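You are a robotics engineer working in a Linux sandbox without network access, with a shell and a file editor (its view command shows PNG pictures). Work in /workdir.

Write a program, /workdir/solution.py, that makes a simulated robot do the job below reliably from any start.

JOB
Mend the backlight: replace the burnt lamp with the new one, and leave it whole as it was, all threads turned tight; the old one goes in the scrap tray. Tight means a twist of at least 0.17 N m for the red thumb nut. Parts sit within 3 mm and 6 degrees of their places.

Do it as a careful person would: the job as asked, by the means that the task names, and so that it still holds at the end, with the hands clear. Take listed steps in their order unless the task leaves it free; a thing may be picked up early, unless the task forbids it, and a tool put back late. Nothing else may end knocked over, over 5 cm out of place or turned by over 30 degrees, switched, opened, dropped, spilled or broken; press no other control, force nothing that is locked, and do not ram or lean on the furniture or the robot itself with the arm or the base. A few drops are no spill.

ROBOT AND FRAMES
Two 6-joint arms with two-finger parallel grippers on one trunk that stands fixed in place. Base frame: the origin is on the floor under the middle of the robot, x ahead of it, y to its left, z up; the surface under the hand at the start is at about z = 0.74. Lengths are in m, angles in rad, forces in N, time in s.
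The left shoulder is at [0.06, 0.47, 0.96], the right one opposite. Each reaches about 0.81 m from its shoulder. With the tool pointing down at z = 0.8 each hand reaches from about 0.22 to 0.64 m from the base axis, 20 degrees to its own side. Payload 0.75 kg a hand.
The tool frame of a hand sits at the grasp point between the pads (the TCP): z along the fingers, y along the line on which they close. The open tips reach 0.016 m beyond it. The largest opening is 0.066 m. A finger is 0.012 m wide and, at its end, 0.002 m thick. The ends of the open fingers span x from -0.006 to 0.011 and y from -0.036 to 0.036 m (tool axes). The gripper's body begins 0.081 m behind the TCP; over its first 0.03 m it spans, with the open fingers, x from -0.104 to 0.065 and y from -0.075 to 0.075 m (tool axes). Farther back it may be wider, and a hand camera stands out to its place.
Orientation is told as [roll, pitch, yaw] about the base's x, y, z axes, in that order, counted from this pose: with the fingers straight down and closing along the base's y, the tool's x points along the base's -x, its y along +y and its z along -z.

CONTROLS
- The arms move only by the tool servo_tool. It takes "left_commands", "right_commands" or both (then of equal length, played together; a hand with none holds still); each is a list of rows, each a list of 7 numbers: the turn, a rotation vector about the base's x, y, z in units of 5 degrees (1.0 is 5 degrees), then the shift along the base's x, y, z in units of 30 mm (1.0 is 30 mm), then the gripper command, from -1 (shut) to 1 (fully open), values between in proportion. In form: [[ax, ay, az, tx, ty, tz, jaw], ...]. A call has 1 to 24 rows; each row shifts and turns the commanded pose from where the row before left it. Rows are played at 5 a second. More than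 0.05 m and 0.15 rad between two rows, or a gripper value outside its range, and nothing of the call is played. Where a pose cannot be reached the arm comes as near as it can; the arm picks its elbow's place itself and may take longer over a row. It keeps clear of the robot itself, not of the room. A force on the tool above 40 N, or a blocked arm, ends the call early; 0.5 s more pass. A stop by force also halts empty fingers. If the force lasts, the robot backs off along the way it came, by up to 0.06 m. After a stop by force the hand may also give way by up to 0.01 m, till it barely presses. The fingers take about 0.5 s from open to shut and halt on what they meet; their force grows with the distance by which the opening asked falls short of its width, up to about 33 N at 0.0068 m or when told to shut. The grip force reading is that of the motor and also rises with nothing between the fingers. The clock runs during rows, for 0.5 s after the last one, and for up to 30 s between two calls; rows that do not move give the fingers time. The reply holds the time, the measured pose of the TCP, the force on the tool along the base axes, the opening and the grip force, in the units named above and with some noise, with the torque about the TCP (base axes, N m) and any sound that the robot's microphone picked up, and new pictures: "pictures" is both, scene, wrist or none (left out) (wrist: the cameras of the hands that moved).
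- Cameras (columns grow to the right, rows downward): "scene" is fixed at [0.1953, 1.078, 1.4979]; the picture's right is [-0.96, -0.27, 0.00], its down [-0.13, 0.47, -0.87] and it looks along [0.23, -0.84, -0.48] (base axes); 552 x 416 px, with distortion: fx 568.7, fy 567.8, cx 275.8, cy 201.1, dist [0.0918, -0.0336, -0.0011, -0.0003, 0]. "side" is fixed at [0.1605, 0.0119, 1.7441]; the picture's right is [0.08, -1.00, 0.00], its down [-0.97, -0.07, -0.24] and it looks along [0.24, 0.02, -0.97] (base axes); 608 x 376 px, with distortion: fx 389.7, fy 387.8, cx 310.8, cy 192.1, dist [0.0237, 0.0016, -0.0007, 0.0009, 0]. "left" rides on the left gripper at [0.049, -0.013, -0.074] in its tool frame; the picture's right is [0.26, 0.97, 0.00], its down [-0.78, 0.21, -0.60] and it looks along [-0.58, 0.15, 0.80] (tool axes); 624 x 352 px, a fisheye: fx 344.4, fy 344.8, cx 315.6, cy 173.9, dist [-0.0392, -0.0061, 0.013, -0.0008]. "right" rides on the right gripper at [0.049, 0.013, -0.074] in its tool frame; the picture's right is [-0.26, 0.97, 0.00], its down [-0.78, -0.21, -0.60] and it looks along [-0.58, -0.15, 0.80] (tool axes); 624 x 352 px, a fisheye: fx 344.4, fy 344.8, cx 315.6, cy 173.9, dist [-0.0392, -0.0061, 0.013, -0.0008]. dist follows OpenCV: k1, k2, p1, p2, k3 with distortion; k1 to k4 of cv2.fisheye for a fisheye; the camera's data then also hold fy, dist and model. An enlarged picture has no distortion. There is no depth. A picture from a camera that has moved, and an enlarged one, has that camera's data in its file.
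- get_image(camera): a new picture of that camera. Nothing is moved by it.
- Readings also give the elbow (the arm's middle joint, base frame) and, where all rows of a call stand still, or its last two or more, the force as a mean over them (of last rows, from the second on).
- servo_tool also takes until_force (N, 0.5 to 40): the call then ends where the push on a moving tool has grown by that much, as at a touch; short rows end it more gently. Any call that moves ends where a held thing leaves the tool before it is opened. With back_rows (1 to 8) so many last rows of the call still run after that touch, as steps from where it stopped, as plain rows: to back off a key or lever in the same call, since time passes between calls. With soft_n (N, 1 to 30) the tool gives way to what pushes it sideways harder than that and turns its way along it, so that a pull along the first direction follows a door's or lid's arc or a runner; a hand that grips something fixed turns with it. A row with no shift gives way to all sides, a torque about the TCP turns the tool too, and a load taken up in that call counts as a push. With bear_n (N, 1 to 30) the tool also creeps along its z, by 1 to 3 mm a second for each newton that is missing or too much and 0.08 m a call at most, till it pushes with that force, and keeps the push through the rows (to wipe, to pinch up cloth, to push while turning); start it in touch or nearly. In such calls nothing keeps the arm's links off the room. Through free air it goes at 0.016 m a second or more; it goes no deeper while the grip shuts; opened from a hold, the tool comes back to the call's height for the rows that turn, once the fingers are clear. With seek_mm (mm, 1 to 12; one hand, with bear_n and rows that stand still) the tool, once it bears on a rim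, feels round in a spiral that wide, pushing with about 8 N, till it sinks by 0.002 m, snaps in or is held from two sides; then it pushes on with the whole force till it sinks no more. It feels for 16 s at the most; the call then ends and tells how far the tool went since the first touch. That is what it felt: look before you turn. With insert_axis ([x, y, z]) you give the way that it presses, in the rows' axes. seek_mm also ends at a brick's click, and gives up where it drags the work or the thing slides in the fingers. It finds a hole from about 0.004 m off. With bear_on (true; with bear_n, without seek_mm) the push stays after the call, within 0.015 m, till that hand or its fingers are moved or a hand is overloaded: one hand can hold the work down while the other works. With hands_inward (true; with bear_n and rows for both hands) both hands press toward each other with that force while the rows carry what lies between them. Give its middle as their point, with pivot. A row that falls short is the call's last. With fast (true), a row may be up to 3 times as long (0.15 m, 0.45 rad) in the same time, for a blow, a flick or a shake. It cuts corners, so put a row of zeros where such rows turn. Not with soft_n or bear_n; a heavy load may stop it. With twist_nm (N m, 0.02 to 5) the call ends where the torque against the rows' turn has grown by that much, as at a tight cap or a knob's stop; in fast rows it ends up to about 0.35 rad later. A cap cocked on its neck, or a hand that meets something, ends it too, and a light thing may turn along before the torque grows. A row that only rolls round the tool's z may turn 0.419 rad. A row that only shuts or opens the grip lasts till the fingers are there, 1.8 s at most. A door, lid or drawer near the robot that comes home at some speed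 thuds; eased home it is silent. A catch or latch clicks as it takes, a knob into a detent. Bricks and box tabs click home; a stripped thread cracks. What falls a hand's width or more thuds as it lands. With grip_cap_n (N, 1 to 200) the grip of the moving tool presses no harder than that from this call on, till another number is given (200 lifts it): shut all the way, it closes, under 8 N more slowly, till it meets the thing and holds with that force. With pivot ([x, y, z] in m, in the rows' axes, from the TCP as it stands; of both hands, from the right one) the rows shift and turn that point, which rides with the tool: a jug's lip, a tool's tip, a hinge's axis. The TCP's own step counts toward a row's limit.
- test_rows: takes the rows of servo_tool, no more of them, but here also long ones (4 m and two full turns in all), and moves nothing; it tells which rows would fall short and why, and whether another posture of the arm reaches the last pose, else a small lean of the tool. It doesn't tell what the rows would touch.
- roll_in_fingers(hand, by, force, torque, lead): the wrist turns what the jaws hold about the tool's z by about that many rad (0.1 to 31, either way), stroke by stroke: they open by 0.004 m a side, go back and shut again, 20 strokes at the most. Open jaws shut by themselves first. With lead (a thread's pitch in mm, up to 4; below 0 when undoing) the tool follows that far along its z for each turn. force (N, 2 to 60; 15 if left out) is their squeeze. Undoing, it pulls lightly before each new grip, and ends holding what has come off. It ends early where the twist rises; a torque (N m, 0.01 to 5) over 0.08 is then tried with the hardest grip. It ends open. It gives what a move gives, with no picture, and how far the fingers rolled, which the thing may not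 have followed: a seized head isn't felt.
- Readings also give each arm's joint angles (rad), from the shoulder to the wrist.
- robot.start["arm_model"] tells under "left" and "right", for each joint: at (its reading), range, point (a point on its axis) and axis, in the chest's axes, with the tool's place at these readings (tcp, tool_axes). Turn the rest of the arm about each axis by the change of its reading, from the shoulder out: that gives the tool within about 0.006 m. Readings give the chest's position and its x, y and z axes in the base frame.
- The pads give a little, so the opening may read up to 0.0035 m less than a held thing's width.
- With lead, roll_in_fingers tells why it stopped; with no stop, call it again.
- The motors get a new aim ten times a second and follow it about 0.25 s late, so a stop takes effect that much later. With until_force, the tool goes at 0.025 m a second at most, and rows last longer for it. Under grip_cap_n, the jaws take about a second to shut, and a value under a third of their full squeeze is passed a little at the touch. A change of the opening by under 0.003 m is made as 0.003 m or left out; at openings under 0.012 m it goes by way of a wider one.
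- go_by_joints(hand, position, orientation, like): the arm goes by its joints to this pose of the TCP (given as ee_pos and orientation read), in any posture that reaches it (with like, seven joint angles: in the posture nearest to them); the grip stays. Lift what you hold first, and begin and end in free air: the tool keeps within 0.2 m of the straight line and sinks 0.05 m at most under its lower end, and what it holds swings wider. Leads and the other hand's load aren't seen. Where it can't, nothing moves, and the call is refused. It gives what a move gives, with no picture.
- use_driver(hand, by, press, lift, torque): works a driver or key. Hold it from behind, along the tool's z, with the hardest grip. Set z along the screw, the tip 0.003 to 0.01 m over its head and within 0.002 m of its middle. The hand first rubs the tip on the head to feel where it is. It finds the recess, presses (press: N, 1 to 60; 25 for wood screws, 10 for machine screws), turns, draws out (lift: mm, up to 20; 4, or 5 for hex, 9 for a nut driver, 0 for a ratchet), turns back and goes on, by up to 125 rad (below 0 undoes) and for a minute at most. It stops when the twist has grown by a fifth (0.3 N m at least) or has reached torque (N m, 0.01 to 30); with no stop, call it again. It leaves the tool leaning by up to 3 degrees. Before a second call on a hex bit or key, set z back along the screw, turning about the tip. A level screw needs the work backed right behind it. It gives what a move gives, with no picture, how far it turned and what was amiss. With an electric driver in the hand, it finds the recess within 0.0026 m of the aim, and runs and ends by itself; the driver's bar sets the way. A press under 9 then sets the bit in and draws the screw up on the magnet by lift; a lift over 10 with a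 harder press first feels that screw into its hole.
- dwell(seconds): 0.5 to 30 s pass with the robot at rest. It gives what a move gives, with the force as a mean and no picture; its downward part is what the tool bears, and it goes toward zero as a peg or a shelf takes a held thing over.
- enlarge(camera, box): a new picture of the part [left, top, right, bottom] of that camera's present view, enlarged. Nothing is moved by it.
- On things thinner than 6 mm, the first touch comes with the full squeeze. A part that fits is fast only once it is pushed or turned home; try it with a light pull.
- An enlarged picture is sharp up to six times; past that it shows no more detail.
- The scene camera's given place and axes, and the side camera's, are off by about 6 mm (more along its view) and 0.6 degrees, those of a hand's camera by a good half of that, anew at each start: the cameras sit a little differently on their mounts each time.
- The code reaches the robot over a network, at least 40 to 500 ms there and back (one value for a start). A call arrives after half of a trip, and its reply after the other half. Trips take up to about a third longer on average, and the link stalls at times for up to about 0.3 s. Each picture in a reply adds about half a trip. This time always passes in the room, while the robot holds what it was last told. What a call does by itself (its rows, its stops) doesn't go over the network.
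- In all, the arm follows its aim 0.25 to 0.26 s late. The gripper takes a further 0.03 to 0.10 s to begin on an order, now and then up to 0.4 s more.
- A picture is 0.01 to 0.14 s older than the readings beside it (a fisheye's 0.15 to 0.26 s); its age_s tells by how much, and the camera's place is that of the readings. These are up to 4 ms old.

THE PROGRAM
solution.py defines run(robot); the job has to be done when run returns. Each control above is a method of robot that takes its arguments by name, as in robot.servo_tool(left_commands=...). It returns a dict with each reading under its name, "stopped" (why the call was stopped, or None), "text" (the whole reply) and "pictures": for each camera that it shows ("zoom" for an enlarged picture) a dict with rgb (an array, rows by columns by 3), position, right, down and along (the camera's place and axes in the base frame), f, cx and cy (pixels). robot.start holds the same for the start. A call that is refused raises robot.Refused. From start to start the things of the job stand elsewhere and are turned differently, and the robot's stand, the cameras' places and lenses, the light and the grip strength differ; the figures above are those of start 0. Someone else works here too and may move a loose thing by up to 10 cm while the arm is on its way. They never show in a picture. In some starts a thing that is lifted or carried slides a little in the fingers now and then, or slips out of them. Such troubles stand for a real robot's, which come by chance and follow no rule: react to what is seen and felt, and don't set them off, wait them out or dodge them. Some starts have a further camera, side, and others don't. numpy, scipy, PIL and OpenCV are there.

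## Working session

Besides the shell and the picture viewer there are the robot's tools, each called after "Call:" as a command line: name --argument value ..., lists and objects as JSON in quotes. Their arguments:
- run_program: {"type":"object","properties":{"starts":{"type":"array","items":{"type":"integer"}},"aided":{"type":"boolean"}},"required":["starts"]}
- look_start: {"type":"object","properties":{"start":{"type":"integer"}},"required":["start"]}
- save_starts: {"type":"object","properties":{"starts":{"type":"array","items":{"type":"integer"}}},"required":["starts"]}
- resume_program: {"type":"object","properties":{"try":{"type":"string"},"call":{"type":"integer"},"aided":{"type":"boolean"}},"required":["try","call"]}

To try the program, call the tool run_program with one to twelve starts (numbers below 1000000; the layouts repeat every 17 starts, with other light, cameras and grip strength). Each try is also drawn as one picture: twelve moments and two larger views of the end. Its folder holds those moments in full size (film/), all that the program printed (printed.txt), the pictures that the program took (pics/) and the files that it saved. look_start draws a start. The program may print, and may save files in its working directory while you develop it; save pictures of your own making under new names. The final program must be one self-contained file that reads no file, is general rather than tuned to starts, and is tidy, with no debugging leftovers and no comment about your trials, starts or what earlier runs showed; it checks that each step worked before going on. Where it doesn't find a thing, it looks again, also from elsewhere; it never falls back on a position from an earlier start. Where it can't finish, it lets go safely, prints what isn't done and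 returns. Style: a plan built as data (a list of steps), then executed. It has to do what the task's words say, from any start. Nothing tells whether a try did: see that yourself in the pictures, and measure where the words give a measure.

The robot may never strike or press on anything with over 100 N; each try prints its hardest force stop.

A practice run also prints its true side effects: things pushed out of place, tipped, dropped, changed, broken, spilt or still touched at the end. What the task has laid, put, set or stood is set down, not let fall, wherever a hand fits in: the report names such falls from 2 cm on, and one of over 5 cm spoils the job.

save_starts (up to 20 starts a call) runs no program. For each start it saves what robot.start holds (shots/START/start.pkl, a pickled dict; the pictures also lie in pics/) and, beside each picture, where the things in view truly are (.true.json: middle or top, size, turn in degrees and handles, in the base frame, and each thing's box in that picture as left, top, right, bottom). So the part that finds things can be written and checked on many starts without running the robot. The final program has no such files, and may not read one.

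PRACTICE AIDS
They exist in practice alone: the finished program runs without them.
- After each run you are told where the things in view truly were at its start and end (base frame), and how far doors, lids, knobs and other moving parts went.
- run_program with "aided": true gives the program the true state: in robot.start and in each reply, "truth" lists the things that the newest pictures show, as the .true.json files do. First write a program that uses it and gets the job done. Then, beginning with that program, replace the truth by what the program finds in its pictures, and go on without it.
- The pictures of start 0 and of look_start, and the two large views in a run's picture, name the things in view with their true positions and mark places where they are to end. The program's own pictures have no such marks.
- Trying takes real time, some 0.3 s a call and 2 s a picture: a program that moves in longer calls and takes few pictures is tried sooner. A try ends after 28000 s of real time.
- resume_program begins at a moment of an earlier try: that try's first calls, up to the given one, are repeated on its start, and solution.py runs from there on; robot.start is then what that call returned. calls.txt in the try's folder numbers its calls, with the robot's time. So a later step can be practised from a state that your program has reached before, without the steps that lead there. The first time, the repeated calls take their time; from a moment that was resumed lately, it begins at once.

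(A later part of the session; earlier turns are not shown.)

```bash
cd /workdir; cat dev/p5_job.py
```

```text
# ---------------------------------------------------------------- the job

CRUISE, HOVER = BOARD + 0.125, 0.05  # the TCP's height between places; how far it stops over a thing to look
FINGERTIPS = DOWN @ shift(-PAD, 0, -TIP)  # the tool, from an upright frame between its fingertips
LOOKOUTS = [(0.43, -0.10), (0.43, 0.22), (0.43, -0.28), (0.43, 0.02), (0.52, 0.12), (0.52, -0.14),
            (0.43, 0.40), (0.33, 0.10), (0.33, -0.15), (0.52, 0.34)]
FLOORS = [BOARD, BOARD + 0.025, BOARD + 0.06]  # about where a fallen part may lie
STUDIES = [(0.28, 0.0, 0.0), (0.22, -0.8, 0.0), (0.22, 1.4, 0.15), (0.20, 0.3, -0.15)]  # distance, yaw, pitch
THREAD = 0.006  # how far a nut rises till it is free
TIGHT = 0.28  # N m as read: the 0.17 asked for, the wrist's friction and a margin


class Job:
    def __init__(self, robot):
        self.left, self.right = Arm(robot, "left"), Arm(robot, "right")
        self.base = Thing("backlight", whole_outline, brown, BASE, PILE_TOP, 0.024, patch=PLATE)
        self.rails = Thing("rails", rails_outline, wooden, RAILS, RAIL_TOP,
                           patch=(RAILS[0], 0.005), offsets=(-RAILS[1], RAILS[1]))
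        self.tray = Thing("scrap tray", tray_outline, yellow, TRAY, TRAY_TOP)
        self.new = Thing("new lamp", new_outline, bright, LAMP, LAMP_TOP, seat=shift(z=BASE_TOP))
        self.burnt = Thing("burnt lamp", burnt_outline, brown, LAMP, LAMP_TOP, seat=shift(z=BASE_TOP))
        self.pile = Thing("pile of frames", pile_outline, brown, PLATE, PILE, 0.005, seat=shift(z=BASE_TOP))
        self.near_nut, self.far_nut = (Thing("thumb nut", nut_outline, red, NUT, NUT_TOP, 0.0045, seat=shift(x, 0, PILE_TOP))
                                       for x in (-STUD, STUD))
        self.dress_base(True)
        self.rails.blocks = [(shift(y=y), (RAILS[0], 0.004), RAIL_TOP) for y in self.rails.offsets]
        self.tray.blocks = framed(TRAY, np.subtract(TRAY, 0.004), TRAY_FLOOR, TRAY_TOP)
        self.pile.blocks = framed(PLATE, WINDOW, PILE - 0.012, PILE)
        self.pile.slides, self.burnt.share = (0.0, 0.01, 0.02, 0.03, 0.04), 0.55
        self.things = [self.base, self.rails, self.tray, self.new, self.burnt, self.pile, self.near_nut, self.far_nut]
        for part in (self.burnt, self.near_nut, self.far_nut):
            part.mounted = True
        self.active, self.home, self.home_errors, self.work, self.shelf = None, None, None, None, None
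        self.reserved, self.blocked = [], []  # bodies for places to be kept free, and for places found taken

    # -- what lies where

    def loose(self, apart_from=None):
        held = (self.left.held, self.right.held, apart_from)
        return [t for t in self.things if t.place is not None and not (t.mounted or t.lost or t in held)]

    def place_of(self, thing):
        return self.base.place @ thing.seat if thing.mounted else thing.place

    def bodies(self, apart_from=None):
        return [body for thing in self.loose(apart_from) for body in thing.bodies(thing.place)] + self.blocked

    def board(self):
        """An upright frame at the board's middle, its y toward the rails."""
        rails = self.rails.level() @ turn(z=np.pi * (np.cos(yaw_of(self.rails.place)) < 0))
        return level(np.r_[apply(rails, (0, BOARD_SHIFT, 0))[:2], BOARD], yaw_of(rails))

    def spot(self, thing, cost, yaws=(0, np.pi / 4, np.pi / 2, -np.pi / 4), bodies=None, ample=0.025):
        """The place on the board that best joins room for the thing with a low cost."""
        board, best = self.board(), (np.inf, None)
        grid = np.dstack(np.meshgrid(np.arange(-0.15, 0.071, 0.005), np.arange(-0.33, 0.331, 0.005))).reshape(-1, 2)
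        points = grid @ board[:2, :2].T + board[:2, 3]
        bodies = self.bodies(thing) + self.reserved if bodies is None else bodies
        for yaw in yaws:
            margin = (BOARD_HALF - np.abs(grid) - np.abs(rotmat((0, 0, yaw - yaw_of(board)))[:2, :2]) @ thing.half).min(1)
            space = np.minimum(room(thing, points, yaw, bodies), margin + 0.01)
            score = cost(points) - 6 * np.minimum(space, ample) - 20 * np.minimum(space, 0.008)
            if score.min() < best[0]:
                best = score.min(), level(np.r_[points[score.argmin()], BOARD], yaw)
        return best[1]

    @staticmethod
    def strain(arm, points, limit):
        """A cost for points that lie farther from the shoulder than the limit, or too near it."""
        reach = np.linalg.norm(points - arm.points[1][:2] - arm.errors[6:8], axis=1)
        return 8 * np.maximum(reach - limit, 0) + 8 * np.maximum(0.3 - reach, 0)

    def spot_near(self, thing, place, arm):
        return self.spot(thing, lambda points: np.linalg.norm(points - place[:2, 3], axis=1) / 3 + self.strain(arm, points, 0.53))

    def spot_between(self, thing, bodies):
        """A place that both hands reach."""
        return self.spot(thing, lambda points: sum(self.strain(arm, points, 0.562) for arm in (self.left, self.right)),
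                         bodies=bodies)

    # -- looking

    def use(self, arm):
        """Gets the other arm out of the way."""
        other = self.right if arm is self.left else self.left
        if self.active is not arm:
            self.park(other)
            self.active = arm
        if arm.adrift:
            arm.rise(CRUISE + 0.03)
            arm.wake(arm.q)
        return arm

    def park(self, arm):
        side = np.sign(arm.points[1][1])
        goal = shift(0.31, side * 0.30, 1.06) @ DOWN
        if arm.adrift and arm.tool[2, 3] > CRUISE:
            arm.wake(arm.posture(goal))
        else:
            arm.travel(goal, CRUISE, 0.2)

    def nearer(self, point):
        return min((self.left, self.right), key=lambda arm: arm.reach(point))

    def find(self, thing):
        """Looks for the thing from one lookout after another, first round its last place."""
        lookouts = [(np.r_[point, BOARD], 0.0) for point in LOOKOUTS]
        if thing.place is not None:
            lookouts.sort(key=lambda lookout: norm(lookout[0] - thing.place[:3, 3]))
            lookouts[:0] = [(np.r_[thing.place[:2, 3], BOARD], yaw) for yaw in (0.0, 1.6, -2.4)]
        elif thing is self.rails:
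            lookouts.sort(key=lambda lookout: abs(lookout[0][1] - self.base.place[1, 3] - 0.2))
        fallen = thing.lost and thing.seat is not None
        thing.askew = fallen and not thing.round
        for point, yaw in lookouts:
            view = self.view_of(self.nearer(point), point, 0.3 if fallen else 0.42, yaw)
            places = [] if view is None else thing.search(view, FLOORS, 0.012) if fallen else thing.search(view, [BOARD], 0.002)
            if any((self.confirm_fallen if fallen else self.confirm)(thing, place) for place in places):
                return
        raise Failed("the %s is nowhere to be seen" % thing.name)

    def view_of(self, arm, point, distance, yaw, pitch=0.0, box=BOX_WIDE):
        """A picture of the point from that side, or None where the hand cannot get there."""
        goal = arm.overlook(point, distance, yaw, pitch)
        if goal is None:
            return None
        self.use(arm).travel(goal, CRUISE + 0.02, 0.2)
        if not arm.knows_seat and distance < 0.3:
            arm.learn_seat()
        return arm.look(box)

    def close_view(self, thing, place, yaw):
        arm = self.left if thing is self.base else self.nearer(place[:3, 3])
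        distance = 0.36 if thing is self.rails else max(0.12 + 1.5 * thing.half[0], 0.2)
        return self.view_of(arm, place[:3, 3], distance, arm.heading(place[:3, 3]) + yaw)

    def confirm(self, thing, place):
        """Takes a closer look at what seems to be the thing, standing free on the board."""
        view = None if any(other.covers(place) for other in self.loose(thing)) else self.close_view(thing, place, 0.0)
        fit = view and thing.fit(view, thing.fit(view, place, 0.012, 0.006).place, 0.002)
        if fit is None or not fit.good(thing.share):
            return False
        thing.take_place(fit.place)
        return True

    def confirm_fallen(self, thing, place):
        """Looks at a part from two sides, since it may lie on anything and at a slant."""
        doubt, seen = spread(0.008, 0.015, 0.15 * thing.askew, 0.08 * thing.askew), []
        for view in filter(None, (self.close_view(thing, place, yaw) for yaw in (0.0, 2.2, -2.2, 1.1, -1.1))):
            fit = view.fit(thing.outline, view.fit(thing.outline, place, doubt, thing.rough).place, doubt / 4, thing.rough)
            seen.append(fit.good(thing.share))
            if seen[-1]:
                back, place = adjoint(inv(fit.seen)), fit.place
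                doubt = back @ fit.left @ back.T + spread(0.001, 0.001, 0.02 * thing.askew, 0.01 * thing.askew)
            if sum(seen) == 2 or seen == [False, False]:
                break
        twins = [self.place_of(other) for other in self.things if other.name == thing.name and not other.lost]
        if not any(seen) or any(norm((twin - place)[:2, 3]) < 0.012 for twin in twins):
            return False
        thing.take_place(place)
        thing.askew = thing.askew and tilt_of(place) > 0.06
        if not thing.askew and place[2, 3] < BOARD + 0.003:
            thing.place = thing.level(BOARD)
        return True

    def sight(self, arm, thing, doubt=0.003, view=None):
        """Fits the thing where it should be; it counts as lost if it is not there."""
        view = view or arm.look()
        fit = thing.fit(view, thing.place, doubt, 0.0003 if thing.round else 0.002)
        if not fit.good(0.8):
            fit = thing.fit(view, thing.fit(view, thing.place, 0.01, 0.003).place, 0.002)
        if not fit.good(thing.share - 0.08):
            thing.lost = True
            raise Failed("the %s is not where it was" % thing.name)
        thing.take_place(fit.place)
        return view

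    def study(self, arm, thing, studies, doubt=0.0):
        """Calibrates the arm by looking at a thing that stands level on the board."""
        thing.place = thing.level(BOARD)
        point = apply(thing.place, (0, 0, thing.top / 2))
        for distance, yaw, pitch in studies:
            view = self.view_of(arm, point, distance, arm.heading(point) + yaw, pitch, BOX_NEAR)
            if view is not None:
                fit = view.fit(thing.outline, thing.place, spread(doubt, 0, 0, 5 * doubt))
                if not fit.good(0.65, 40):
                    thing.lost = True
                    arm.loosen()
                    raise Failed("the %s is not where it was" % thing.name)
                arm.learn(view.slopes, fit)

    # -- gripping and carrying

    def tool_for(self, arm, thing, place, hold, bend=0.55):
        """The tool's pose that puts the held thing there with little roll of the wrist, or None."""
        goals, centring = [place @ turn(z=spin) @ inv(hold) for spin in thing.spins], 0.5 if thing.round else 2.0
        rolls = [(abs(q[5] - arm.q[5]) + centring * abs(q[5]), n)
                 for n, q in enumerate(arm.posture(goal, bend) for goal in goals) if q is not None]
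        return goals[min(rolls)[1]] if rolls else None

    def grip_room(self, thing, grip):
        place, tips = thing.stance(), thing.stance() @ grip @ inv(FINGERTIPS)
        bodies = [] if thing.mounted else self.bodies(thing)
        return finger_room(thing, tips[None, :2, 3], yaw_of(tips), bodies, place[2, 3])[0]

    def choose_grip(self, arm, thing, goal):
        """The most upright hold that reaches the thing and the goal, as the tool's pose in the thing's frame."""
        for lean in (0, 0.09, 0.18, 0.27):
            options = []
            for x, spin in itertools.product(thing.holds, thing.spins):
                grip = shift(x, 0, thing.grip + 0.006 * lean) @ turn(z=spin) @ turn(y=-lean) @ FINGERTIPS
                q = arm.posture(thing.stance() @ grip, 0.85)
                if q is not None and self.tool_for(arm, thing, goal, inv(grip), 0.85) is not None:
                    space = min(self.grip_room(thing, grip), 0.0 if thing.half == LAMP else 0.015)
                    options.append((abs(q[5]) - 300 * space + 15 * abs(x), len(options), grip))
            if options:
                return min(options)[2]
        raise OutOfReach("the %s is out of the %s hand's reach" % (thing.name, arm.side))

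    def headroom(self, arm, goal):
        """A height for the TCP that clears all things near its way to the goal."""
        way = np.linspace(arm.tool[:2, 3], goal[:2, 3], 20)
        tops = [top for body, half, top in self.bodies() if gaps(way, 0, (0, 0), body, half).min() < 0.1]
        return max(tops, default=BOARD) + 0.042

    def locate(self, arm, thing, doubt):
        if thing.mounted:
            self.sight(arm, self.base, doubt)
            thing.place = self.base.place @ thing.seat
        else:
            self.sight(arm, thing, doubt)

    def hover(self, arm, thing, grip):
        self.use(arm).travel(shift(z=thing.top + HOVER) @ thing.stance() @ grip, CRUISE)
        self.locate(arm, thing, 0.005)

    def grip(self, arm, thing, grip):
        """Comes down on the thing in two stages, looking at it from each, and shuts the fingers."""
        self.hover(arm, thing, grip)
        arm.jaws(2 * (thing.half[1] + SPARE + np.clip(self.grip_room(thing, grip), -SPARE / 2, 0)))
        arm.glide(arm.nearest(shift(z=thing.top - thing.grip + 0.012) @ thing.stance() @ grip), 0.06)
        self.locate(arm, thing, 0.002)
        goal = thing.stance() @ grip
        arm.settle(arm.nearest(shift(z=arm.tool[2, 3] - goal[2, 3]) @ goal), 0.002, 0.01, 5)
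        arm.glide(goal, 0.04)
        arm.settle(goal, 0.001, tries=6)
        self.shut(arm, thing, grip)

    def shut(self, arm, thing, grip):
        arm.relax()
        arm.jaws(0.0)
        if abs(arm.width - 2 * min(thing.half[1], PLATE[1]) + 0.001) > 0.004:
            raise Failed("the fingers missed the %s" % thing.name)
        along = (inv(arm.tool) @ thing.place)[:3, 3] - inv(grip)[:3, 3]
        arm.held, arm.hold = thing, pose(along * [1, 0, 1]) @ inv(grip)

    def lift(self, arm, height):
        thing, before = arm.held, arm.hold[2, 3]
        thing.mounted = thing.askew = False
        if thing is self.pile:
            self.dress_base(False)
        arm.glide(arm.nearest(shift(z=height) @ arm.tool), 0.025 if height < 0.02 else 0.04)
        self.check_hold(arm, thing.share if thing is self.pile else 0.5)
        if arm.hold[2, 3] > before + 0.007:
            raise Failed("the %s has sunk in the fingers" % thing.name)

    def check_hold(self, arm, share=0.5):
        """Sees that the thing is still in the fingers, and how it sits there."""
        view = arm.look(BOX_WIDE)
        if arm.empty() or arm.in_hand(view).share < share:
            raise Failed("the %s has slipped" % arm.held.name)
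        return view

    def release(self, arm):
        thing = arm.held
        thing.place, arm.held = arm.tool @ arm.hold, None
        arm.relax()
        arm.jaws(2 * (thing.half[1] + SPARE))
< truncated lines 281-361 >
... place)

    def slide_backlight(self, goal, within):
        arm = self.left
        for allowed in [within] * 4 + [0.01]:
            miss = gap(self.base.level(), goal)
            if norm(miss[:2]) < allowed and abs(miss[5]) < 10 * allowed:
                return
            self.grip(arm, self.base, self.choose_grip(arm, self.base, goal))
            arm.shove(shift(z=self.base.place[2, 3] - goal[2, 3]) @ goal @ inv(arm.hold))
            self.release(arm)
            self.sight(arm, self.base, 0.004)
        raise Failed("the backlight does not stay where it is put")

    def draw_near(self):
        self.slide_backlight(self.work, 0.006)
        self.left.loosen()
        self.study(self.left, self.base, STUDIES[1:])

    def push_back(self):
        self.left.errors = self.home_errors
        self.slide_backlight(self.home, 0.002)

    def nut_height(self, nut, guess, view=None):
        """Sights the backlight and the nut on it; tells how far the nut stands over the frame."""
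        view = self.sight(self.left, self.base, 0.002, view)
        view.doubt = spread(1e-5, 1e-5, 1e-5, 1e-5)
        fit = nut.fit(view, self.base.place @ nut.seat @ shift(z=guess), 0.0002)
        if not fit.good(0.6):
            raise Failed("the thumb nut is not to be seen on its stud")
        return (inv(self.base.place @ nut.seat) @ fit.place)[2, 3]

    def round_nut(self, nut, height):
        """The tool's pose, as it is rolled now, with its axis on the stud and the fingers round the nut."""
        point = apply(self.base.place @ nut.seat, (0, 0, height + nut.grip + TIP))
        return level(point, yaw_of(self.left.tool @ DOWN)) @ DOWN

    def straddle(self, nut, roll):
        arm, point = self.use(self.left), apply(self.base.place @ nut.seat, (0, 0, 0.055))
        arm.travel(level(point, arm.heading(point) + roll) @ DOWN, CRUISE)
        arm.jaws(2 * (NUT[1] + SPARE))
        height = self.nut_height(nut, THREAD / 2)
        arm.settle(self.round_nut(nut, height + 0.02), 0.0015, 0.004)
        arm.glide(self.round_nut(nut, height), 0.04)
        return self.nut_height(nut, height)

    def pinch(self, nut, height):
        self.left.settle(self.round_nut(nut, height), 0.001)
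        self.left.jaws(0.0)
        if abs(self.left.width - 2 * NUT[1] + 0.001) > 0.0025:
            raise Failed("the fingers missed the thumb nut")

    def stroke(self, nut, height, roll):
        """Turns the nut by one swing of the wrist and swings back; tells the nut's new height."""
        arm = self.left
        self.pinch(nut, height)
        arm.roll(roll)
        arm.jaws(2 * (NUT[1] + SPARE))
        arm.roll(-roll)
        return self.nut_height(nut, height + 0.0003 * roll)

    def take_off_nut(self, nut):
        arm = self.left
        if nut.mounted:
            height = self.straddle(nut, -SWING)
            heights = [height]
            while sum(height > THREAD - 0.001 for height in heights) < 3:
                if len(heights) > 14:
                    raise Failed("the thumb nut does not come off")
                heights.append(self.stroke(nut, heights[-1], SWING))
            nut.place = level(apply(self.base.place @ nut.seat, (0, 0, THREAD)), yaw_of(arm.tool @ DOWN))
            grip = shift(z=nut.grip) @ FINGERTIPS
            arm.settle(nut.place @ grip, 0.0008)
            self.shut(arm, nut, grip)
            self.lift(arm, 0.015)
        else:
            self.bring(nut, self.spot_near(nut, nut.place, arm), arm)
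        self.set_down(arm, self.spot_near(nut, nut.place, arm))

    def dress_base(self, whole):
        """Sets how the base looks and what of it is in a hand's way, with its frames or without."""
        base, self.pile.mounted = self.base, whole
        base.outline, base.colour, base.patch, base.top = (
            (whole_outline, brown, PLATE, PILE_TOP) if whole else (base_edges, dark, BASE, BASE_TOP))
        stud = (NUT, PILE_TOP + THREAD + NUT_TOP) if whole else ((0.003, 0.003), STUD_TOP)
        base.blocks = [(shift(), BASE, BASE_TOP), (shift(-STUD), *stud), (shift(STUD), *stud)]
        base.blocks += framed(PLATE, WINDOW, PILE_TOP - 0.012, PILE_TOP) if whole else []

    def take_off_pile(self):
        if self.pile.mounted:
            self.pick(self.left, self.pile, self.shelf)
            self.set_down(self.left, self.shelf)
            self.check_pile()

    def check_pile(self):
        if not self.pile_is_on() and (self.pile.askew or not -0.005 < self.pile.place[2, 3] - BOARD < RAIL_TOP + 0.005):
            raise Failed("the frames have fallen apart")

    def scrap_lamp(self):
        arm = self.nearer(self.tray.place[:3, 3])
        self.bring(self.burnt, self.tray.level(BOARD + TRAY_FLOOR), arm)
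        self.carry(arm, self.tray.level(BOARD), 0.07)
        self.sight(arm, self.tray, 0.005, self.check_hold(arm))
        self.set_down(arm, self.tray.level(BOARD + TRAY_FLOOR))
        if not self.tray.covers(self.burnt.place):
            raise Failed("the burnt lamp is not in the tray")

    def seat_goal(self, arm, height):
        """The tool's pose that has the held part so high over its seat."""
        return self.tool_for(arm, arm.held, self.base.place @ arm.held.seat @ shift(z=height), arm.hold, 0.42)

    def over_seat(self, arm):
        """The held part's pose from its seat; the pile hides the base, so for it the readings must do."""
        if arm.held is not self.pile:
            self.sight(arm, self.base, 0.002)
        return inv(self.base.place @ arm.held.seat) @ arm.tool @ arm.hold

    def dip(self, arm, tips, hover, aside=(0, 0, 0)):
        """Lines the held part up over pins whose tips stand so high above its seat, and lowers it on them."""
        thing = arm.held
        for _ in range(2):
            if thing is self.pile:
                self.check_hold(arm, 0.0)
            else:
                self.sight(arm, self.base, 0.002, self.check_hold(arm))
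            goal = self.seat_goal(arm, tips) @ pose(aside)
            arm.aim(goal, hover)
        arm.dip(goal[2, 3] - (0.009 if thing is self.pile else 0.007))

    def thread_on(self, arm, tips):
        """Gets the held part started on its pins; after a miss it tries a little to each side."""
        enough = tips - (0.0045 if arm.held is self.pile else 0.003)
        sheared = [(2, 0), (-2, 0), (3, 0), (-3, 0)] if arm.held is self.pile else []
        for x, y in [(0, 0), (0, 0), (1, 0), (-1, 0)] + sheared + [(0, 1), (0, -1)]:
            self.dip(arm, tips, 0.005, (0.0015 * x, 0.0015 * y, 0))
            height = self.over_seat(arm)[2, 3]
            if height < enough - 0.0005:
                return
            if arm.held.round and height > tips + 0.001:
                self.gauge_nut(arm)
            arm.wiggle()
            if self.over_seat(arm)[2, 3] < enough:
                return
            arm.glide(shift(z=0.007) @ arm.tool, 0.03)
        raise Failed("the %s does not go on" % arm.held.name)

    def fit_lamp(self):
        arm, lamp = self.left, self.new
        self.bring(lamp, self.base.place @ lamp.seat, arm)
        self.carry(arm, self.base.place @ lamp.seat, 0.075)
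        self.sight(arm, self.base, 0.003, self.check_hold(arm))
        self.carry(arm, self.base.place @ lamp.seat, 0.014)
        self.thread_on(arm, PIN_TOP - BASE_TOP)
        arm.press(self.seat_goal(arm, 0.0), 0.003)
        self.release(arm)
        self.sight(arm, lamp, 0.002, self.sight(arm, self.base))
        lamp.mounted = self.seated(lamp, 0.002)
        if not lamp.mounted:
            raise Failed("the new lamp does not sit on its pins")

    def seated(self, part, within):
        miss = inv(self.base.place @ part.seat) @ part.place
        return norm(miss[:2, 3]) < within and abs(miss[2, 3]) < min(within, 0.004) and abs(wrap(yaw_of(miss), np.pi)) < 0.04

    def pile_is_on(self):
        """Takes the frames as mounted if they were seen down on the base."""
        if not self.pile.mounted and self.seated(self.pile, 0.008):
            self.base.take_place(self.pile.place @ inv(self.pile.seat))
            self.dress_base(True)
        return self.pile.mounted

    def refit_pile(self):
        arm, pile, tips = self.use(self.left), self.pile, STUD_TOP - BASE_TOP
        if not pile.mounted:
            seat = self.base.place @ pile.seat
            grip = self.choose_grip(arm, pile, seat)
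            arm.travel(shift(z=tips + 0.005) @ self.tool_for(arm, pile, seat, inv(grip)), CRUISE)
            self.sight(arm, self.base, 0.002)
            self.pick(arm, pile, seat)
            self.lower_on_studs(arm)

    def lower_on_studs(self, arm):
        """Threads the held pile on. A layer that catches on the studs' tips is gripped and lined up anew."""
        pile, tips = self.pile, STUD_TOP - BASE_TOP
        self.carry(arm, self.base.place @ pile.seat, tips + 0.016)
        lowest = max(np.searchsorted(LAYERS, arm.hold[2, 3] - TIP) - 1, 0)
        self.thread_on(arm, tips - LAYERS[lowest])
        for layer in LAYERS[lowest + 1:]:
            arm.press(self.seat_goal(arm, tips - layer - 0.007), 0.0)
            self.check_hold(arm, 0.0)
            if self.over_seat(arm)[2, 3] > tips - layer - 0.003:
                self.grip_higher(arm)
                self.thread_on(arm, tips - layer)
        arm.press(self.seat_goal(arm, 0.006), 0.0)
        arm.press(self.seat_goal(arm, 0.0), 0.003)
        self.release(arm)
        self.sight(arm, pile, 0.002)
        if not self.pile_is_on():
            raise Failed("the frames do not sit on the studs")
        self.sight(arm, self.base)

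    def grip_higher(self, arm):
        """Lets the layers that are on the studs slide down, and takes those that rest on the tips."""
        place, goal = arm.tool @ arm.hold, arm.tool
        goal[2, 3] = self.base.place[2, 3] + STUD_TOP + TIP + 0.002
        arm.relax()
        arm.jaws(2 * PLATE[1] + 0.003)
        arm.glide(goal, 0.03)
        arm.jaws(0.0)
        arm.hold = inv(arm.tool) @ place
        arm.glide(shift(z=0.006) @ arm.tool, 0.03)

    def gauge_nut(self, arm):
        """While the held nut rests on its stud's tip, the picture tells how deep it sits in the fingers."""
        view, seat = self.sight(arm, self.base, 0.002), self.base.place @ arm.held.seat
        rest = inv(seat) @ arm.tool @ arm.hold
        rest[2, 3], view.doubt = STUD_TOP - PILE_TOP, spread(1e-5, 1e-5, 1e-5, 1e-5)
        fit = arm.held.fit(view, seat @ rest, 0.003, 1e-5)
        if fit.good(0.6):
            arm.hold = pose((inv(arm.tool) @ fit.place)[:3, 3], arm.hold)

    def put_on_nut(self, nut):
        arm, tip = self.left, STUD_TOP - PILE_TOP
        self.bring(nut, self.base.place @ nut.seat, arm)
        self.carry(arm, self.base.place @ nut.seat, tip + 0.014)
        self.dip(arm, tip, 0.008, (0, 0.007, 0))
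        self.gauge_nut(arm)
        arm.glide(shift(z=0.006) @ arm.tool, 0.03)
        self.thread_on(arm, tip)
        self.release(arm)
        if abs(self.nut_height(nut, THREAD) - THREAD) > 0.002:
            raise Failed("the thumb nut does not sit on its stud")
        nut.mounted = True

    def tighten(self, nut):
        arm, height = self.left, self.straddle(nut, SWING)
        for number in range(14):
            if height > 0.002:
                height = self.stroke(nut, height, -SWING)
                continue
            self.pinch(nut, height)
            tight = arm.wind(-SWING, TIGHT - 0.015 * max(number - 9, 0))
            arm.relax()
            arm.jaws(2 * (NUT[1] + SPARE))
            if tight:
                return arm.rise(CRUISE)
            arm.roll(SWING)
            height = self.nut_height(nut, height)
        raise Failed("the thumb nut does not get tight")

    def clear_hands(self):
        for arm in (self.left, self.right):
            arm.jaws(OPEN)
            self.park(arm)

    # -- troubles

    def put_back_pile(self, arm):
        """Layers that slipped out lie straight below, so the rest goes down there too."""
        place = arm.tool @ arm.hold
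        if self.base.covers(place):
            self.lower_on_studs(arm)
        else:
            self.set_down(arm, level(np.r_[place[:2, 3], self.pile.place[2, 3]], yaw_of(place))
                          if self.pile.covers(place) else self.shelf)

    def let_go(self):
        """Sets down what a hand holds, frees the hands and lifts them."""
        for arm in (self.left, self.right):
            thing = arm.held
            if thing is not None and arm.empty():
                thing.place, thing.lost, arm.held = arm.tool @ arm.hold, True, None
            elif thing is self.base:
                self.release(arm)
            elif thing is self.pile:
                self.put_back_pile(self.use(arm))
            elif thing is not None:
                self.set_down(self.use(arm), self.spot_near(thing, arm.tool, arm))
            if arm.tool[2, 3] < CRUISE:
                arm.jaws(min(arm.width + 2 * SPARE, OPEN))
                arm.rise(CRUISE, 0.05)
            arm.jaws(OPEN)

    def recover(self):
        self.let_go()
        for thing in self.things:
            if thing.lost:
                self.find(thing)
        self.check_pile()

    def attempt(self, what, step, names):
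        """Does a step; after a trouble it puts things in order and tries the step again."""
        for number in range(6):
            try:
                if number:
                    self.recover()
                step(self, *(getattr(self, name) for name in names))
                return True
            except Exception as trouble:
                print("%s: %s" % (what, trouble))
        return False


PLAN = [
    ("find the backlight", Job.find_backlight),
    ("calibrate the arms", Job.calibrate),
    ("find the other things", Job.find_the_rest),
    ("lay out the work", Job.lay_out),
    ("lay the new lamp ready", Job.lay_lamp_ready),
    ("draw the backlight within easy reach", Job.draw_near),
    ("take off the near thumb nut", Job.take_off_nut, "near_nut"),
    ("take off the far thumb nut", Job.take_off_nut, "far_nut"),
    ("lift the frames off the studs", Job.take_off_pile),
    ("put the burnt lamp in the scrap tray", Job.scrap_lamp),
    ("set the new lamp on its pins", Job.fit_lamp),
    ("put the frames back on the studs", Job.refit_pile),
    ("put the near thumb nut on its stud", Job.put_on_nut, "near_nut"),
    ("screw it down tight", Job.tighten, "near_nut"),
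    ("put the far thumb nut on its stud", Job.put_on_nut, "far_nut"),
    ("screw it down tight", Job.tighten, "far_nut"),
    ("slide the backlight back to its place", Job.push_back),
    ("clear the hands", Job.clear_hands),
]


def run(robot):
    job = Job(robot)
    for number, (what, step, *names) in enumerate(PLAN):
        if not job.attempt(what, step, names):
            job.attempt("let go", Job.let_go, ())
            print("Not done:", "; ".join(entry[0] for entry in PLAN[number:]))
            return
    print("The backlight is mended.")
```

```bash
cd /workdir; sed -n 278,364p dev/p5_job.py
```

```text
        thing.place, arm.held = arm.tool @ arm.hold, None
        arm.relax()
        arm.jaws(2 * (thing.half[1] + SPARE))
        arm.glide(arm.nearest(shift(z=thing.top + HOVER) @ arm.tool), 0.05)

    def carry(self, arm, place, height):
        """Takes the held thing to that height over the place."""
        goal = self.tool_for(arm, arm.held, place, arm.hold)
        if goal is None:
            raise Failed("the %s hand cannot take the %s there" % (arm.side, arm.held.name))
        arm.travel(shift(z=height) @ goal, self.headroom(arm, goal), 0.1)

    def set_down(self, arm, place):
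        thing = arm.held
        self.carry(arm, place, 0.015)
        self.check_hold(arm, 0.0)
        if arm.land(self.tool_for(arm, thing, place, arm.hold, 0.42)) > 0.009 and thing is not self.pile:
            self.blocked.append((place, thing.half, place[2, 3] + thing.top))
            raise Failed("something lies under the %s" % thing.name)
        self.release(arm)
        thing.place[2, 3] = place[2, 3]
        self.sight(arm, thing)

    def bring(self, thing, place, arm):
        """Has this arm pick the thing up for the place; the other hands it over where it must."""
        try:
            self.pick(arm, thing, place)
        except OutOfReach:
            other, between = self.right if arm is self.left else self.left, self.spot_between(thing, self.bodies(thing))
            self.pick(other, thing, between)
            self.set_down(other, between)
            self.pick(arm, thing, place)

    def pick(self, arm, thing, goal):
        thing.place = self.place_of(thing)
        self.grip(arm, thing, self.choose_grip(arm, thing, goal))
        self.lift(arm, BOARD + STUD_TOP + 0.017 - thing.place[2, 3] if thing is self.pile else 0.015)

    # -- the steps

    def find_backlight(self):
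        for arm in (self.left, self.right):
            self.park(arm)
        if self.base.place is None:
            self.find(self.base)
        self.base.place = self.base.place @ turn(z=np.pi * (self.base.place[1, 0] > 0))

    def calibrate(self):
        self.study(self.left, self.base, STUDIES)
        self.study(self.right, self.base, STUDIES[:2])
        if not (self.left.knows_seat and self.right.knows_seat):
            raise Failed("the fingers are not to be made out")

    def find_the_rest(self):
        for thing in (self.tray, self.new, self.rails):
            if thing.place is None:
                self.find(thing)
                if thing is self.tray and self.nearer(thing.place[:3, 3]) is self.right:
                    self.study(self.right, self.tray, STUDIES[1:3], 0.01)

    def lay_out(self):
        """Chooses where the backlight is worked on and where its frames rest meanwhile."""
        self.hover(self.left, self.base, self.choose_grip(self.left, self.base, self.base.place))
        self.home, self.home_errors, yaw = self.base.level(), self.left.errors, yaw_of(self.base.place)
        ends = [self.home[:2, 0] * x for x in (-STUD, STUD)]
        fixed = [body for thing in (self.rails, self.tray) for body in thing.bodies(thing.place)]
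        self.work = self.spot(self.base, lambda points: np.linalg.norm(points - self.home[:2, 3], axis=1) / 2 + sum(
            self.strain(self.left, points + end, 0.53) for end in ends), [yaw], fixed, 0.015)
        self.reserved = self.base.bodies(self.work)
        rails, far = self.board() @ shift(y=-BOARD_SHIFT, z=RAIL_TOP), np.arange(-0.11, 0.101, 0.005)
        places = [rails @ shift(x, y) @ turn(z=-np.pi / 2) for x in far for y in (0, 0.008, 0.016)]
        points = np.array([place[:2, 3] for place in places])
        space = room(self.pile, points, yaw_of(places[0]), self.reserved)
        cost = np.linalg.norm(points - self.work[:2, 3], axis=1) + self.strain(self.left, points, 0.52)
        self.shelf = places[(cost - 6 * np.minimum(space, 0.025)).argmin()]
        between = self.spot_between(self.burnt, fixed + self.reserved)
        self.reserved = self.reserved + self.pile.bodies(self.shelf) + self.burnt.bodies(between)

    def lay_lamp_ready(self):
        way = [body for t in (0, 0.33, 0.67) for body in self.base.bodies(pose(t * (self.work - self.home)[:3, 3]) @ self.home)]
        place = self.spot(self.new, lambda points: np.linalg.norm(points - self.work[:2, 3], axis=1) / 3 + self.strain(
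            self.left, points, 0.5), bodies=self.bodies(self.new) + self.reserved + way)
        self.bring(self.new, place, self.left)
        self.set_down(self.left, place)

    def slide_backlight(self, goal, within):
        arm = self.left
```

```bash
cd /workdir; cat dev/p3_arm.py
```

```text
# ---------------------------------------------------------------- arms

JOINTS = [0, 1, 3, 4, 5, 6]
MOUNT = {"left": twist([0.04858, -0.01287, -0.07398, -0.5438, -0.4185, 1.2640]),
         "right": twist([0.04858, 0.01287, -0.07398, -0.4482, -0.5824, 1.7590])}
PLAY = np.array([0.003, 0.014, 0.004, 0.0015, 0.002, 0.006])  # rad that a command runs ahead of its joint
SAG = np.array([0.0, -0.02, -0.008, 0.0, 0.0, 0.0])  # rad between command and joint under the arm's weight
TIP = 0.016  # fingertips beyond the TCP
PAD = 0.003  # middle of the fingertips along the tool's x
OPEN, SWING = 0.066, 2.8  # the fingers' widest opening; the wrist's roll to either side
FINGER_LINES = 1e-3 * np.array([[[0.0, -0.2, 15.8], [6.5, -0.1, 16.0], [0, -1, 1]],
                                [[-2.9, 0.3, 10.8], [-13.3, 3.2, -17.8], [-1, -1, 0]],
                                [[9.4, 3.4, 12.2], [13.0, 11.2, -5.6], [1, 1, 1]]])
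FINGER_HULL = 1e-3 * np.array([[-1.5, -0.3, 16], [9, -0.3, 16], [9, 2, 16], [-1.5, 2, 16], [-22, 5, -42],
                               [24, 5, -42], [20, 27, -40], [-20, 27, -40], [14, 30, -18], [14, 42, -30]])
BOX_WIDE, BOX_NEAR = [70, 0, 554, 352], [130, 20, 490, 230]  # parts of a hand camera's picture


class Arm:
    """One arm: its kinematics, what its camera has taught about their errors, and its moves."""

    def __init__(self, robot, side):
        self.robot, self.side = robot, side
        model, chest = robot.start["arm_model"][side], np.array(robot.start["chest position"])
        self.home = np.array(model["at"])[JOINTS]
        self.limits = np.array(model["range"])[JOINTS]
        self.points = np.array(model["point"])[JOINTS] + chest
        self.axes = np.array(model["axis"])[JOINTS]
        self.axes /= np.linalg.norm(self.axes, axis=1, keepdims=True)
        axes = Rotation.from_matrix(np.array(model["tool_axes"]).T).as_matrix()
        self.home_tool = pose(np.array(model["tcp"]) + chest, axes)
        # errors: six joint offsets, the shoulder's place, the camera's seat, two wrist joints' give
        self.errors = np.zeros(17)
        self.doubt = np.diag(np.square([0.05] + [0.025] * 5 + [0.025, 0.025, 0.015] + [0.0035] * 3 + [0.006] * 3 + [0.05] * 2))
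        self.q = self.home
        self._read(robot.start)
        self.sag, self.command, self.opening = SAG, self.q, OPEN
        self.adrift, self.still, self.knows_seat = True, True, False  # adrift: the command is not known exactly
        self.held, self.hold = None, None  # the thing in the fingers, and its pose in the tool's frame

    # -- kinematics

    def _chain(self, q):
        T, points, axes = np.eye(4), [], []
        for point, axis, angle in zip(self.points, self.axes, q - self.home):
            points.append(apply(T, point))
            axes.append(T[:3, :3] @ axis)
            R = rotmat(axis * angle)
            T = T @ pose(point - R @ point, R)
        T = T @ self.home_tool
        return T, np.vstack([np.cross(axes, T[:3, 3] - points).T, np.transpose(axes)])

    def _true(self, q, errors):
        J = self._chain(q)[1]
        q = q + errors[:6] + np.r_[0, 0, 0, errors[15:] * J[2, 3:5], 0]
        T, J = self._chain(q)
        return pose(errors[6:9]) @ T, J

    def _seat(self, errors):
        return MOUNT[self.side] @ twist(errors[9:15])

    def solve(self, goal, q=None, true=True):
        """Joint readings that put the tool at the goal, or None."""
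        q = np.array(self.q if q is None else q)
        for _ in range(40):
            T, J = self._true(q, self.errors) if true else self._chain(q)
            miss = gap(T, goal)
            if np.abs(miss).max() < 2e-6:
                return q
            step = np.linalg.solve(J.T @ J + 1e-6 * np.eye(6), J.T @ miss)
            q += step * min(1.0, 0.4 / np.abs(step).max())
            q[2] = max(q[2], 0.22)
        return None

    @property
    def tool(self):
        return self._true(self.q, self.errors)[0]

    @property
    def seat(self):
        return self._seat(self.errors)

    # -- readings and pictures

    def _read(self, reply):
        side = self.side
        self.reply = reply
        self.width, self.twist = reply[side + "_gripper_width"], reply[side + "_ft_torque"][2]
        q = np.array(reply[side + "_joint angles"])[JOINTS]
        R = Rotation.from_euler("xyz", reply[side + "_orientation"]).as_matrix() @ DOWN[:3, :3]
        self._refine(q, pose(reply[side + "_ee_pos"], R), 6e-4)

    def _refine(self, q, tool, turn_noise):
        """Blends the coarse joint readings with the finer reading of the tool's pose."""
        T, J = self._chain(q)
        w = 1 / np.square([1e-4] * 3 + [turn_noise] * 3)
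        self.q = q + np.linalg.solve(J.T @ (J * w[:, None]) + np.eye(6) / 1e-3 ** 2, J.T @ (w * gap(T, tool)))

    def look(self, box=BOX_NEAR):
        if not self.still:
            self.rest()
        view = View(self.robot.enlarge(camera=self.side, box=box)["pictures"]["zoom"])
        self._refine(self.q, view.camera @ inv(MOUNT[self.side]), 1e-4)
        view.camera = self.tool @ self.seat
        view.slopes = self._slopes(lambda errors: self._true(self.q, errors)[0] @ self._seat(errors))
        J = adjoint(inv(view.camera) @ pose(self.tool[:3, 3])) @ self._chain(self.q)[1]
        view.doubt = view.slopes @ self.doubt @ view.slopes.T + J @ J.T * 8e-4 ** 2 + spread(2e-4, 2e-4, 1e-3, 1e-3)
        for side in (-1, 1):
            view.mask_out(apply(inv(self.seat), (FINGER_HULL + [0, self.width / 2, 0]) * [1, side, 1]))
        return view

    def _slopes(self, camera):
        back = inv(camera(self.errors))
        return np.transpose([untwist(back @ camera(self.errors + step)) / 1e-5 for step in 1e-5 * np.eye(17)])

    def learn(self, slopes, fit):
        """Learns the arm's errors from how far a fit lies from its guess."""
        gain = self.doubt @ slopes.T @ np.linalg.inv(fit.doubt)
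        self.errors = self.errors + gain @ untwist(fit.guess @ inv(fit.seen))
        self.doubt = self.doubt - gain @ (fit.doubt - fit.left) @ gain.T

    def learn_seat(self):
        """Finds how the camera sits on its mount from the outline of the fingers, at two openings."""
        def fingers(eye):
            lines = FINGER_LINES + np.outer([1, 1, 0], [0, self.width / 2, 0])
            return [line_edge("black", *line * [1, side, 1], 0.001) for side in (-1, 1) for line in lines]
        slopes, fits = self._slopes(self._seat), []
        for opening in (0.036, OPEN):
            self.jaws(opening)
            view = self.look()
            view.free = np.ones_like(view.free)
            fits.append(Fit(view, fingers, inv(self.seat), slopes @ self.doubt @ slopes.T + spread(1e-4, 1e-4, 2e-4, 2e-4)))
        self.knows_seat = all(fit.good(0.7) for fit in fits) and norm(gap(fits[0].seen, fits[1].seen)[:3]) < 0.0015
        if self.knows_seat:
            self.learn(slopes, fits[1])

    def loosen(self):
        """Allows for a new landmark, whose place is known only roughly."""
        self.doubt = self.doubt + np.diag(np.square([0.006] + [0.002] * 5 + [0.003] * 3 + [0] * 8))

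    def in_hand(self, view):
        """Fits the held thing, takes over its pose in the fingers, and masks it out of the view."""
        thing, fits = self.held, []
        snug = np.diag(np.square([0.003, 0.0006, 0.003, 0.01, 0.06, 0.01]))
        if thing.round:  # its picture does not tell its depth
            snug = spread(0.001, 1e-5, 1e-5, 1e-5)
        top = shift(z=thing.top)
        slid = adjoint(top) @ spread(0.002, 0.004, 0.06, 0.01) @ adjoint(top).T
        for hold, doubt in [(self.hold, snug)] + [(shift(z=sunk) @ self.hold @ top @ turn(x=roll) @ inv(top), slid)
                                                  for roll in (0, 0.14, -0.14) for sunk in thing.slides]:
            guess = inv(self.seat) @ hold
            fits.append(Fit(view, thing.outline, guess, adjoint(guess) @ doubt @ adjoint(guess).T, thing.rough))
            if fits[-1].good(0.75):
                break
        fit = max(fits, key=lambda fit: fit.share)
        if fit.good(0.6):
            self.hold = self.seat @ fit.seen
        view.mask_out(apply(inv(self.seat) @ self.hold, thing.corners()), 6)
        return fit

    def empty(self):
        return self.width < 2 * min(self.held.half[1], PLATE[1]) - 0.006

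    def reach(self, point):
        return norm(point[:2] - self.points[1][:2] - self.errors[6:8])

    def heading(self, point):
        towards = point - self.points[1]
        return np.arctan2(towards[1], towards[0])

    def overlook(self, point, distance, yaw, pitch=0.0):
        """A pose that shows the point in the clear part of the picture; the hand leans out if it must."""
        camera, heading = self.seat[:3, 3], self.heading(point)
        ray = np.array([-0.32, -6 * camera[1], 0.945])
        for lean in np.arange(0, 0.9, 0.07):
            R = level((0, 0, 0), heading) @ turn(y=-lean) @ turn(z=yaw - heading) @ turn(y=pitch) @ DOWN
            goal = pose(point - R[:3, :3] @ (camera + distance * ray), R)
            q = self.posture(goal, 0.7)
            if q is not None and abs(q[5]) < SWING:
                return goal
        return None

    # -- moves

    def _load(self, q):
        """How hard the arm's weight bears on each joint, against a middling posture."""
        return np.array([1, (self.reach(self._chain(q)[0][:3, 3]) / 0.49) ** 2, 1, 1, 1, 1])

    def _hold(self, q):
        """The command that would hold the joints there if they had no friction."""
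        return q + self.sag * self._load(q)

    def wake(self, q):
        """Goes by the joints to these readings; from then on the command is known exactly."""
        self.command = self._hold(q)
        goal = self._chain(self.command)[0]
        angles = Rotation.from_matrix((goal @ DOWN)[:3, :3]).as_euler("xyz")
        self._read(self.robot.go_by_joints(hand=self.side, position=goal[:3, 3].tolist(), orientation=angles.tolist(),
                                           like=np.insert(self.command, 2, 0).tolist()))
        self.adrift, self.still = bool(self.reply["stopped"]), False

    def play(self, rows):
        self.still = not np.any(rows)
        rows = [[float(v) for v in row] + [self.opening / OPEN * 2 - 1] for row in rows]
        for first in range(0, len(rows), 24):
            self._read(self.robot.servo_tool(**{self.side + "_commands": rows[first:first + 24]}))
            if self.reply["stopped"]:
                self.command, self.adrift = self._hold(self.q), True
                raise Failed("the %s hand was stopped: %s" % (self.side, self.reply["stopped"]))

    def rest(self, rows=1):
        self.play(np.zeros((rows, 6)))

    def jaws(self, opening):
        self.opening = min(opening, OPEN)
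        self.rest(3)

    def drive(self, commands):
        """Takes the command through these joint angles, one set a row."""
        rows = []
        for command in commands:
            step = gap(self._chain(self.command)[0], self._chain(command)[0])
            longest = 0.145 if (command - self.command)[:5].any() else 0.41
            parts = int(max(norm(step[:3]) / 0.048, norm(step[3:]) / longest)) + 1
            rows += [np.r_[step[3:] / np.radians(5), step[:3] / 0.03] / parts] * parts
            self.command = command
        self.play(rows)

    def follow(self, path, free=True):
        """Drives through joint readings, taking up each joint's play as it sets off."""
        lead = np.clip((self.command - self._hold(self.q)) / (PLAY * self._load(self.q)), -1, 1)
        last, run, commands = self.q, np.zeros(6), []
        for q in path:
            way = np.sign(q - last) * (np.abs(q - last) > 3e-4)
            run = np.where(way * run < 0, 0, run) + q - last
            lead, last = np.where(way != 0, way, lead), q
            commands.append(self._hold(q) + lead * PLAY * self._load(q))
        self.drive(commands)
        if free:
            self.sag = self.sag - 0.1 * np.clip(self.q - last, -0.01, 0.01) * (np.abs(run) > 0.015)

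    def line(self, goal, speed):
        """Joint readings that take the TCP to the goal in a straight line, easing in and out."""
        start, end = self.tool, self.posture(goal)
        if end is None:
            raise Failed("the %s hand cannot reach %s" % (self.side, goal[:3, 3].round(3)))
        length = norm(goal[:3, 3] - start[:3, 3])
        n = int(max(length / (0.2 * speed), np.abs(end - self.q).max() / min(0.13, 2 * speed)) * 1.2) + 1
        path = []
        for t in np.arange(1, n + 1) / n:
            t -= np.sin(2 * np.pi * t) / (8 * np.pi)
            q = self.q + t * (end - self.q)
            straight = self.solve(pose(start[:3, 3] + t * (goal - start)[:3, 3], self._true(q, self.errors)[0]), q)
            path.append(q if straight is None else straight)
        return path

    def glide(self, goal, speed=0.15, free=True):
        self.follow(self.line(goal, speed), free)

    def posture(self, goal, bend=0.42):
        """Joint readings for the goal with the elbow up and bent at least so far, or None."""
        heading = self.heading(goal[:3, 3])
        roll = wrap(yaw_of(goal @ DOWN) - heading)
        q = self.solve(goal, [heading * self.axes[0, 2], 0.6, 1.1, 0.0, 1.45, roll * self.axes[5, 2]])
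        if q is None or q[2] < bend or (q < self.limits[:, 0] + 0.04).any() or (q > self.limits[:, 1] - 0.04).any():
            return None
        return q

    def trim(self, step):
        """One small correction of the joints that leaves the sticky shoulder where it is."""
        step = step * [1, 0, 1, 1, 1, 1]
        lead = 0.5 * np.clip(self.command - self._hold(self.q), -PLAY, PLAY) * [1, 0, 1, 1, 1, 1]
        lead = np.where(np.abs(step) > 0.25 * PLAY, PLAY * np.sign(step), lead)
        self.drive([self._hold(self.q + step) + lead])

    def settle(self, goal, within, height=0.002, tries=10):
        """Corrects until the readings put the tool at the goal; the demand eases with each try."""
        weights = np.array([1, 1, 0.5, 0.05, 0.05, 0.06])
        for done in range(tries):
            miss, J = gap(self.tool, goal), self._chain(self.q)[1]
            if norm(miss[:2]) < within * (1 + done / tries) and abs(miss[2]) < height and norm(miss[3:]) < 0.016:
                return
            if abs(np.linalg.solve(J, miss)[1]) > 0.014:
                self.glide(goal, 0.05)
            else:
                self.trim(np.linalg.lstsq(J * weights[:, None] * [1, 0, 1, 1, 1, 1], miss * weights, rcond=None)[0])

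    def sunk(self, q, height):
        """These joint readings, with the shoulder alone turned to put the TCP at that height."""
        for _ in range(3):
            T, J = self._true(q, self.errors)
            q = q + np.eye(6)[1] * (height - T[2, 3]) / J[2, 1]
        return q

    def aim(self, goal, hover):
        """Hovers so that the shoulder alone can take the tool down to the goal, however it sticks."""
        end = self.posture(goal)
        above = self._true(self.sunk(end, goal[2, 3] + hover), self.errors)[0]
        if norm(gap(self.tool, above)[:3]) > 0.003:
            self.glide(above, 0.04)
        for done in range(12):
            miss = gap(self._true(self.sunk(self.q, goal[2, 3]), self.errors)[0], goal)
            if norm(miss[:2]) < 0.0004 * (1 + done / 8) and norm(miss[3:]) < 0.012:
                return
            self.trim(end - self.q)

    def dip(self, height):
        self.relax()
        self.follow(np.linspace(self.q, self.sunk(self.q, height), 5)[1:], free=False)

    def nearest(self, goal):
        """The goal, drawn in toward the shoulder as far as need be."""
        inward = rotmat((0, 0, self.heading(goal[:3, 3])))[:, 0]
        drawn = (pose(-pull * inward) @ goal for pull in np.arange(0, 0.2, 0.005))
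        return next((T for T in drawn if self.posture(T, 0.55) is not None), goal)

    def rise(self, height, speed=0.08):
        """Goes straight up to that height, if it is below it."""
        if self.tool[2, 3] < height - 0.004:
            self.glide(self.nearest(shift(z=height - self.tool[2, 3]) @ self.tool), speed)

    def travel(self, goal, height, speed=0.15):
        """Goes to the goal and keeps above that height on the way."""
        if norm(gap(self.tool, goal)[:2]) > 0.02 or norm(gap(self.tool, goal)[3:]) > 0.3:
            self.rise(height)
            if goal[2, 3] < height - 0.004:
                self.glide(self.nearest(shift(z=height - goal[2, 3]) @ goal), speed)
                speed = 0.08
        self.glide(self.nearest(goal), speed)

    def shove(self, goal):
        """Slides a gripped thing over the board. A push outward bends the arm down, so it is aimed higher."""
        way = goal[:2, 3] - self.tool[:2, 3]
        rise = 0.012 * max(np.cos(np.arctan2(way[1], way[0]) - self.heading(goal[:3, 3])), 0)
        self.follow([q + rise * np.linalg.inv(self._chain(q)[1])[:, 2] for q in self.line(goal, 0.04)], free=False)
        for _ in range(8):
            miss = gap(self.tool, goal) * [1, 1, 0, 0, 0, 1]
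            if norm(miss[:2]) < 0.001 and abs(miss[5]) < 0.008:
                break
            self.nudge(miss * min(0.7, 0.004 / (norm(miss[:2]) + 1e-9)))

    def press(self, goal, beyond):
        """Goes down gently and aims beyond the goal; tells how far above the goal it came to rest."""
        self.glide(shift(z=-beyond) @ goal, 0.02, free=False)
        return self.tool[2, 3] - goal[2, 3]

    def land(self, goal):
        """Presses on the goal, and on past it for as long as nothing bears the load."""
        for deeper in np.arange(0, 0.045, 0.004):
            over = self.press(shift(z=-deeper) @ goal, 0.004)
            if over > -0.0025:
                break
        return over

    def relax(self):
        """Puts the command in the middle of the play, so that the arm neither creeps nor pushes."""
        self.drive([self._hold(self.q)])

    def roll(self, to):
        """Rolls the last joint to that reading."""
        angles = np.linspace(self.command[5], to, int(abs(to - self.command[5]) / 0.4) + 2)[1:]
        self.drive([np.r_[self.command[:5], angle] for angle in angles])

    def wind(self, end, twist):
        """Rolls clockwise toward that reading, step by step, till it twice meets the twist; tells whether it did."""
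        felt, met = 0.0, 0
        while met < 2 and self.command[5] > end:
            self.roll(max(self.command[5] - np.clip(1.5 * (twist - felt), 0.07, 0.35), end))
            felt = self.twist
            if felt > twist / 2:
                self.rest()
                felt = (felt + self.twist) / 2
            met += felt >= twist
        return met == 2

    def wiggle(self):
        """Stirs the fingertips round, so that a part pressed on a pin finds its way."""
        angles = np.linspace(0, 4 * np.pi, 17)[1:]
        stir = [np.sin(a / 4) * np.array([0, 0, 0, 0.012 * np.cos(a), 0.012 * np.sin(a), 0]) for a in angles]
        self.drive(self.command + np.array(stir))

    def nudge(self, step):
        """Shifts and turns the command a little, without regard to the play."""
        self.drive([self.command + np.linalg.solve(self._chain(self.command)[1], step)])
```

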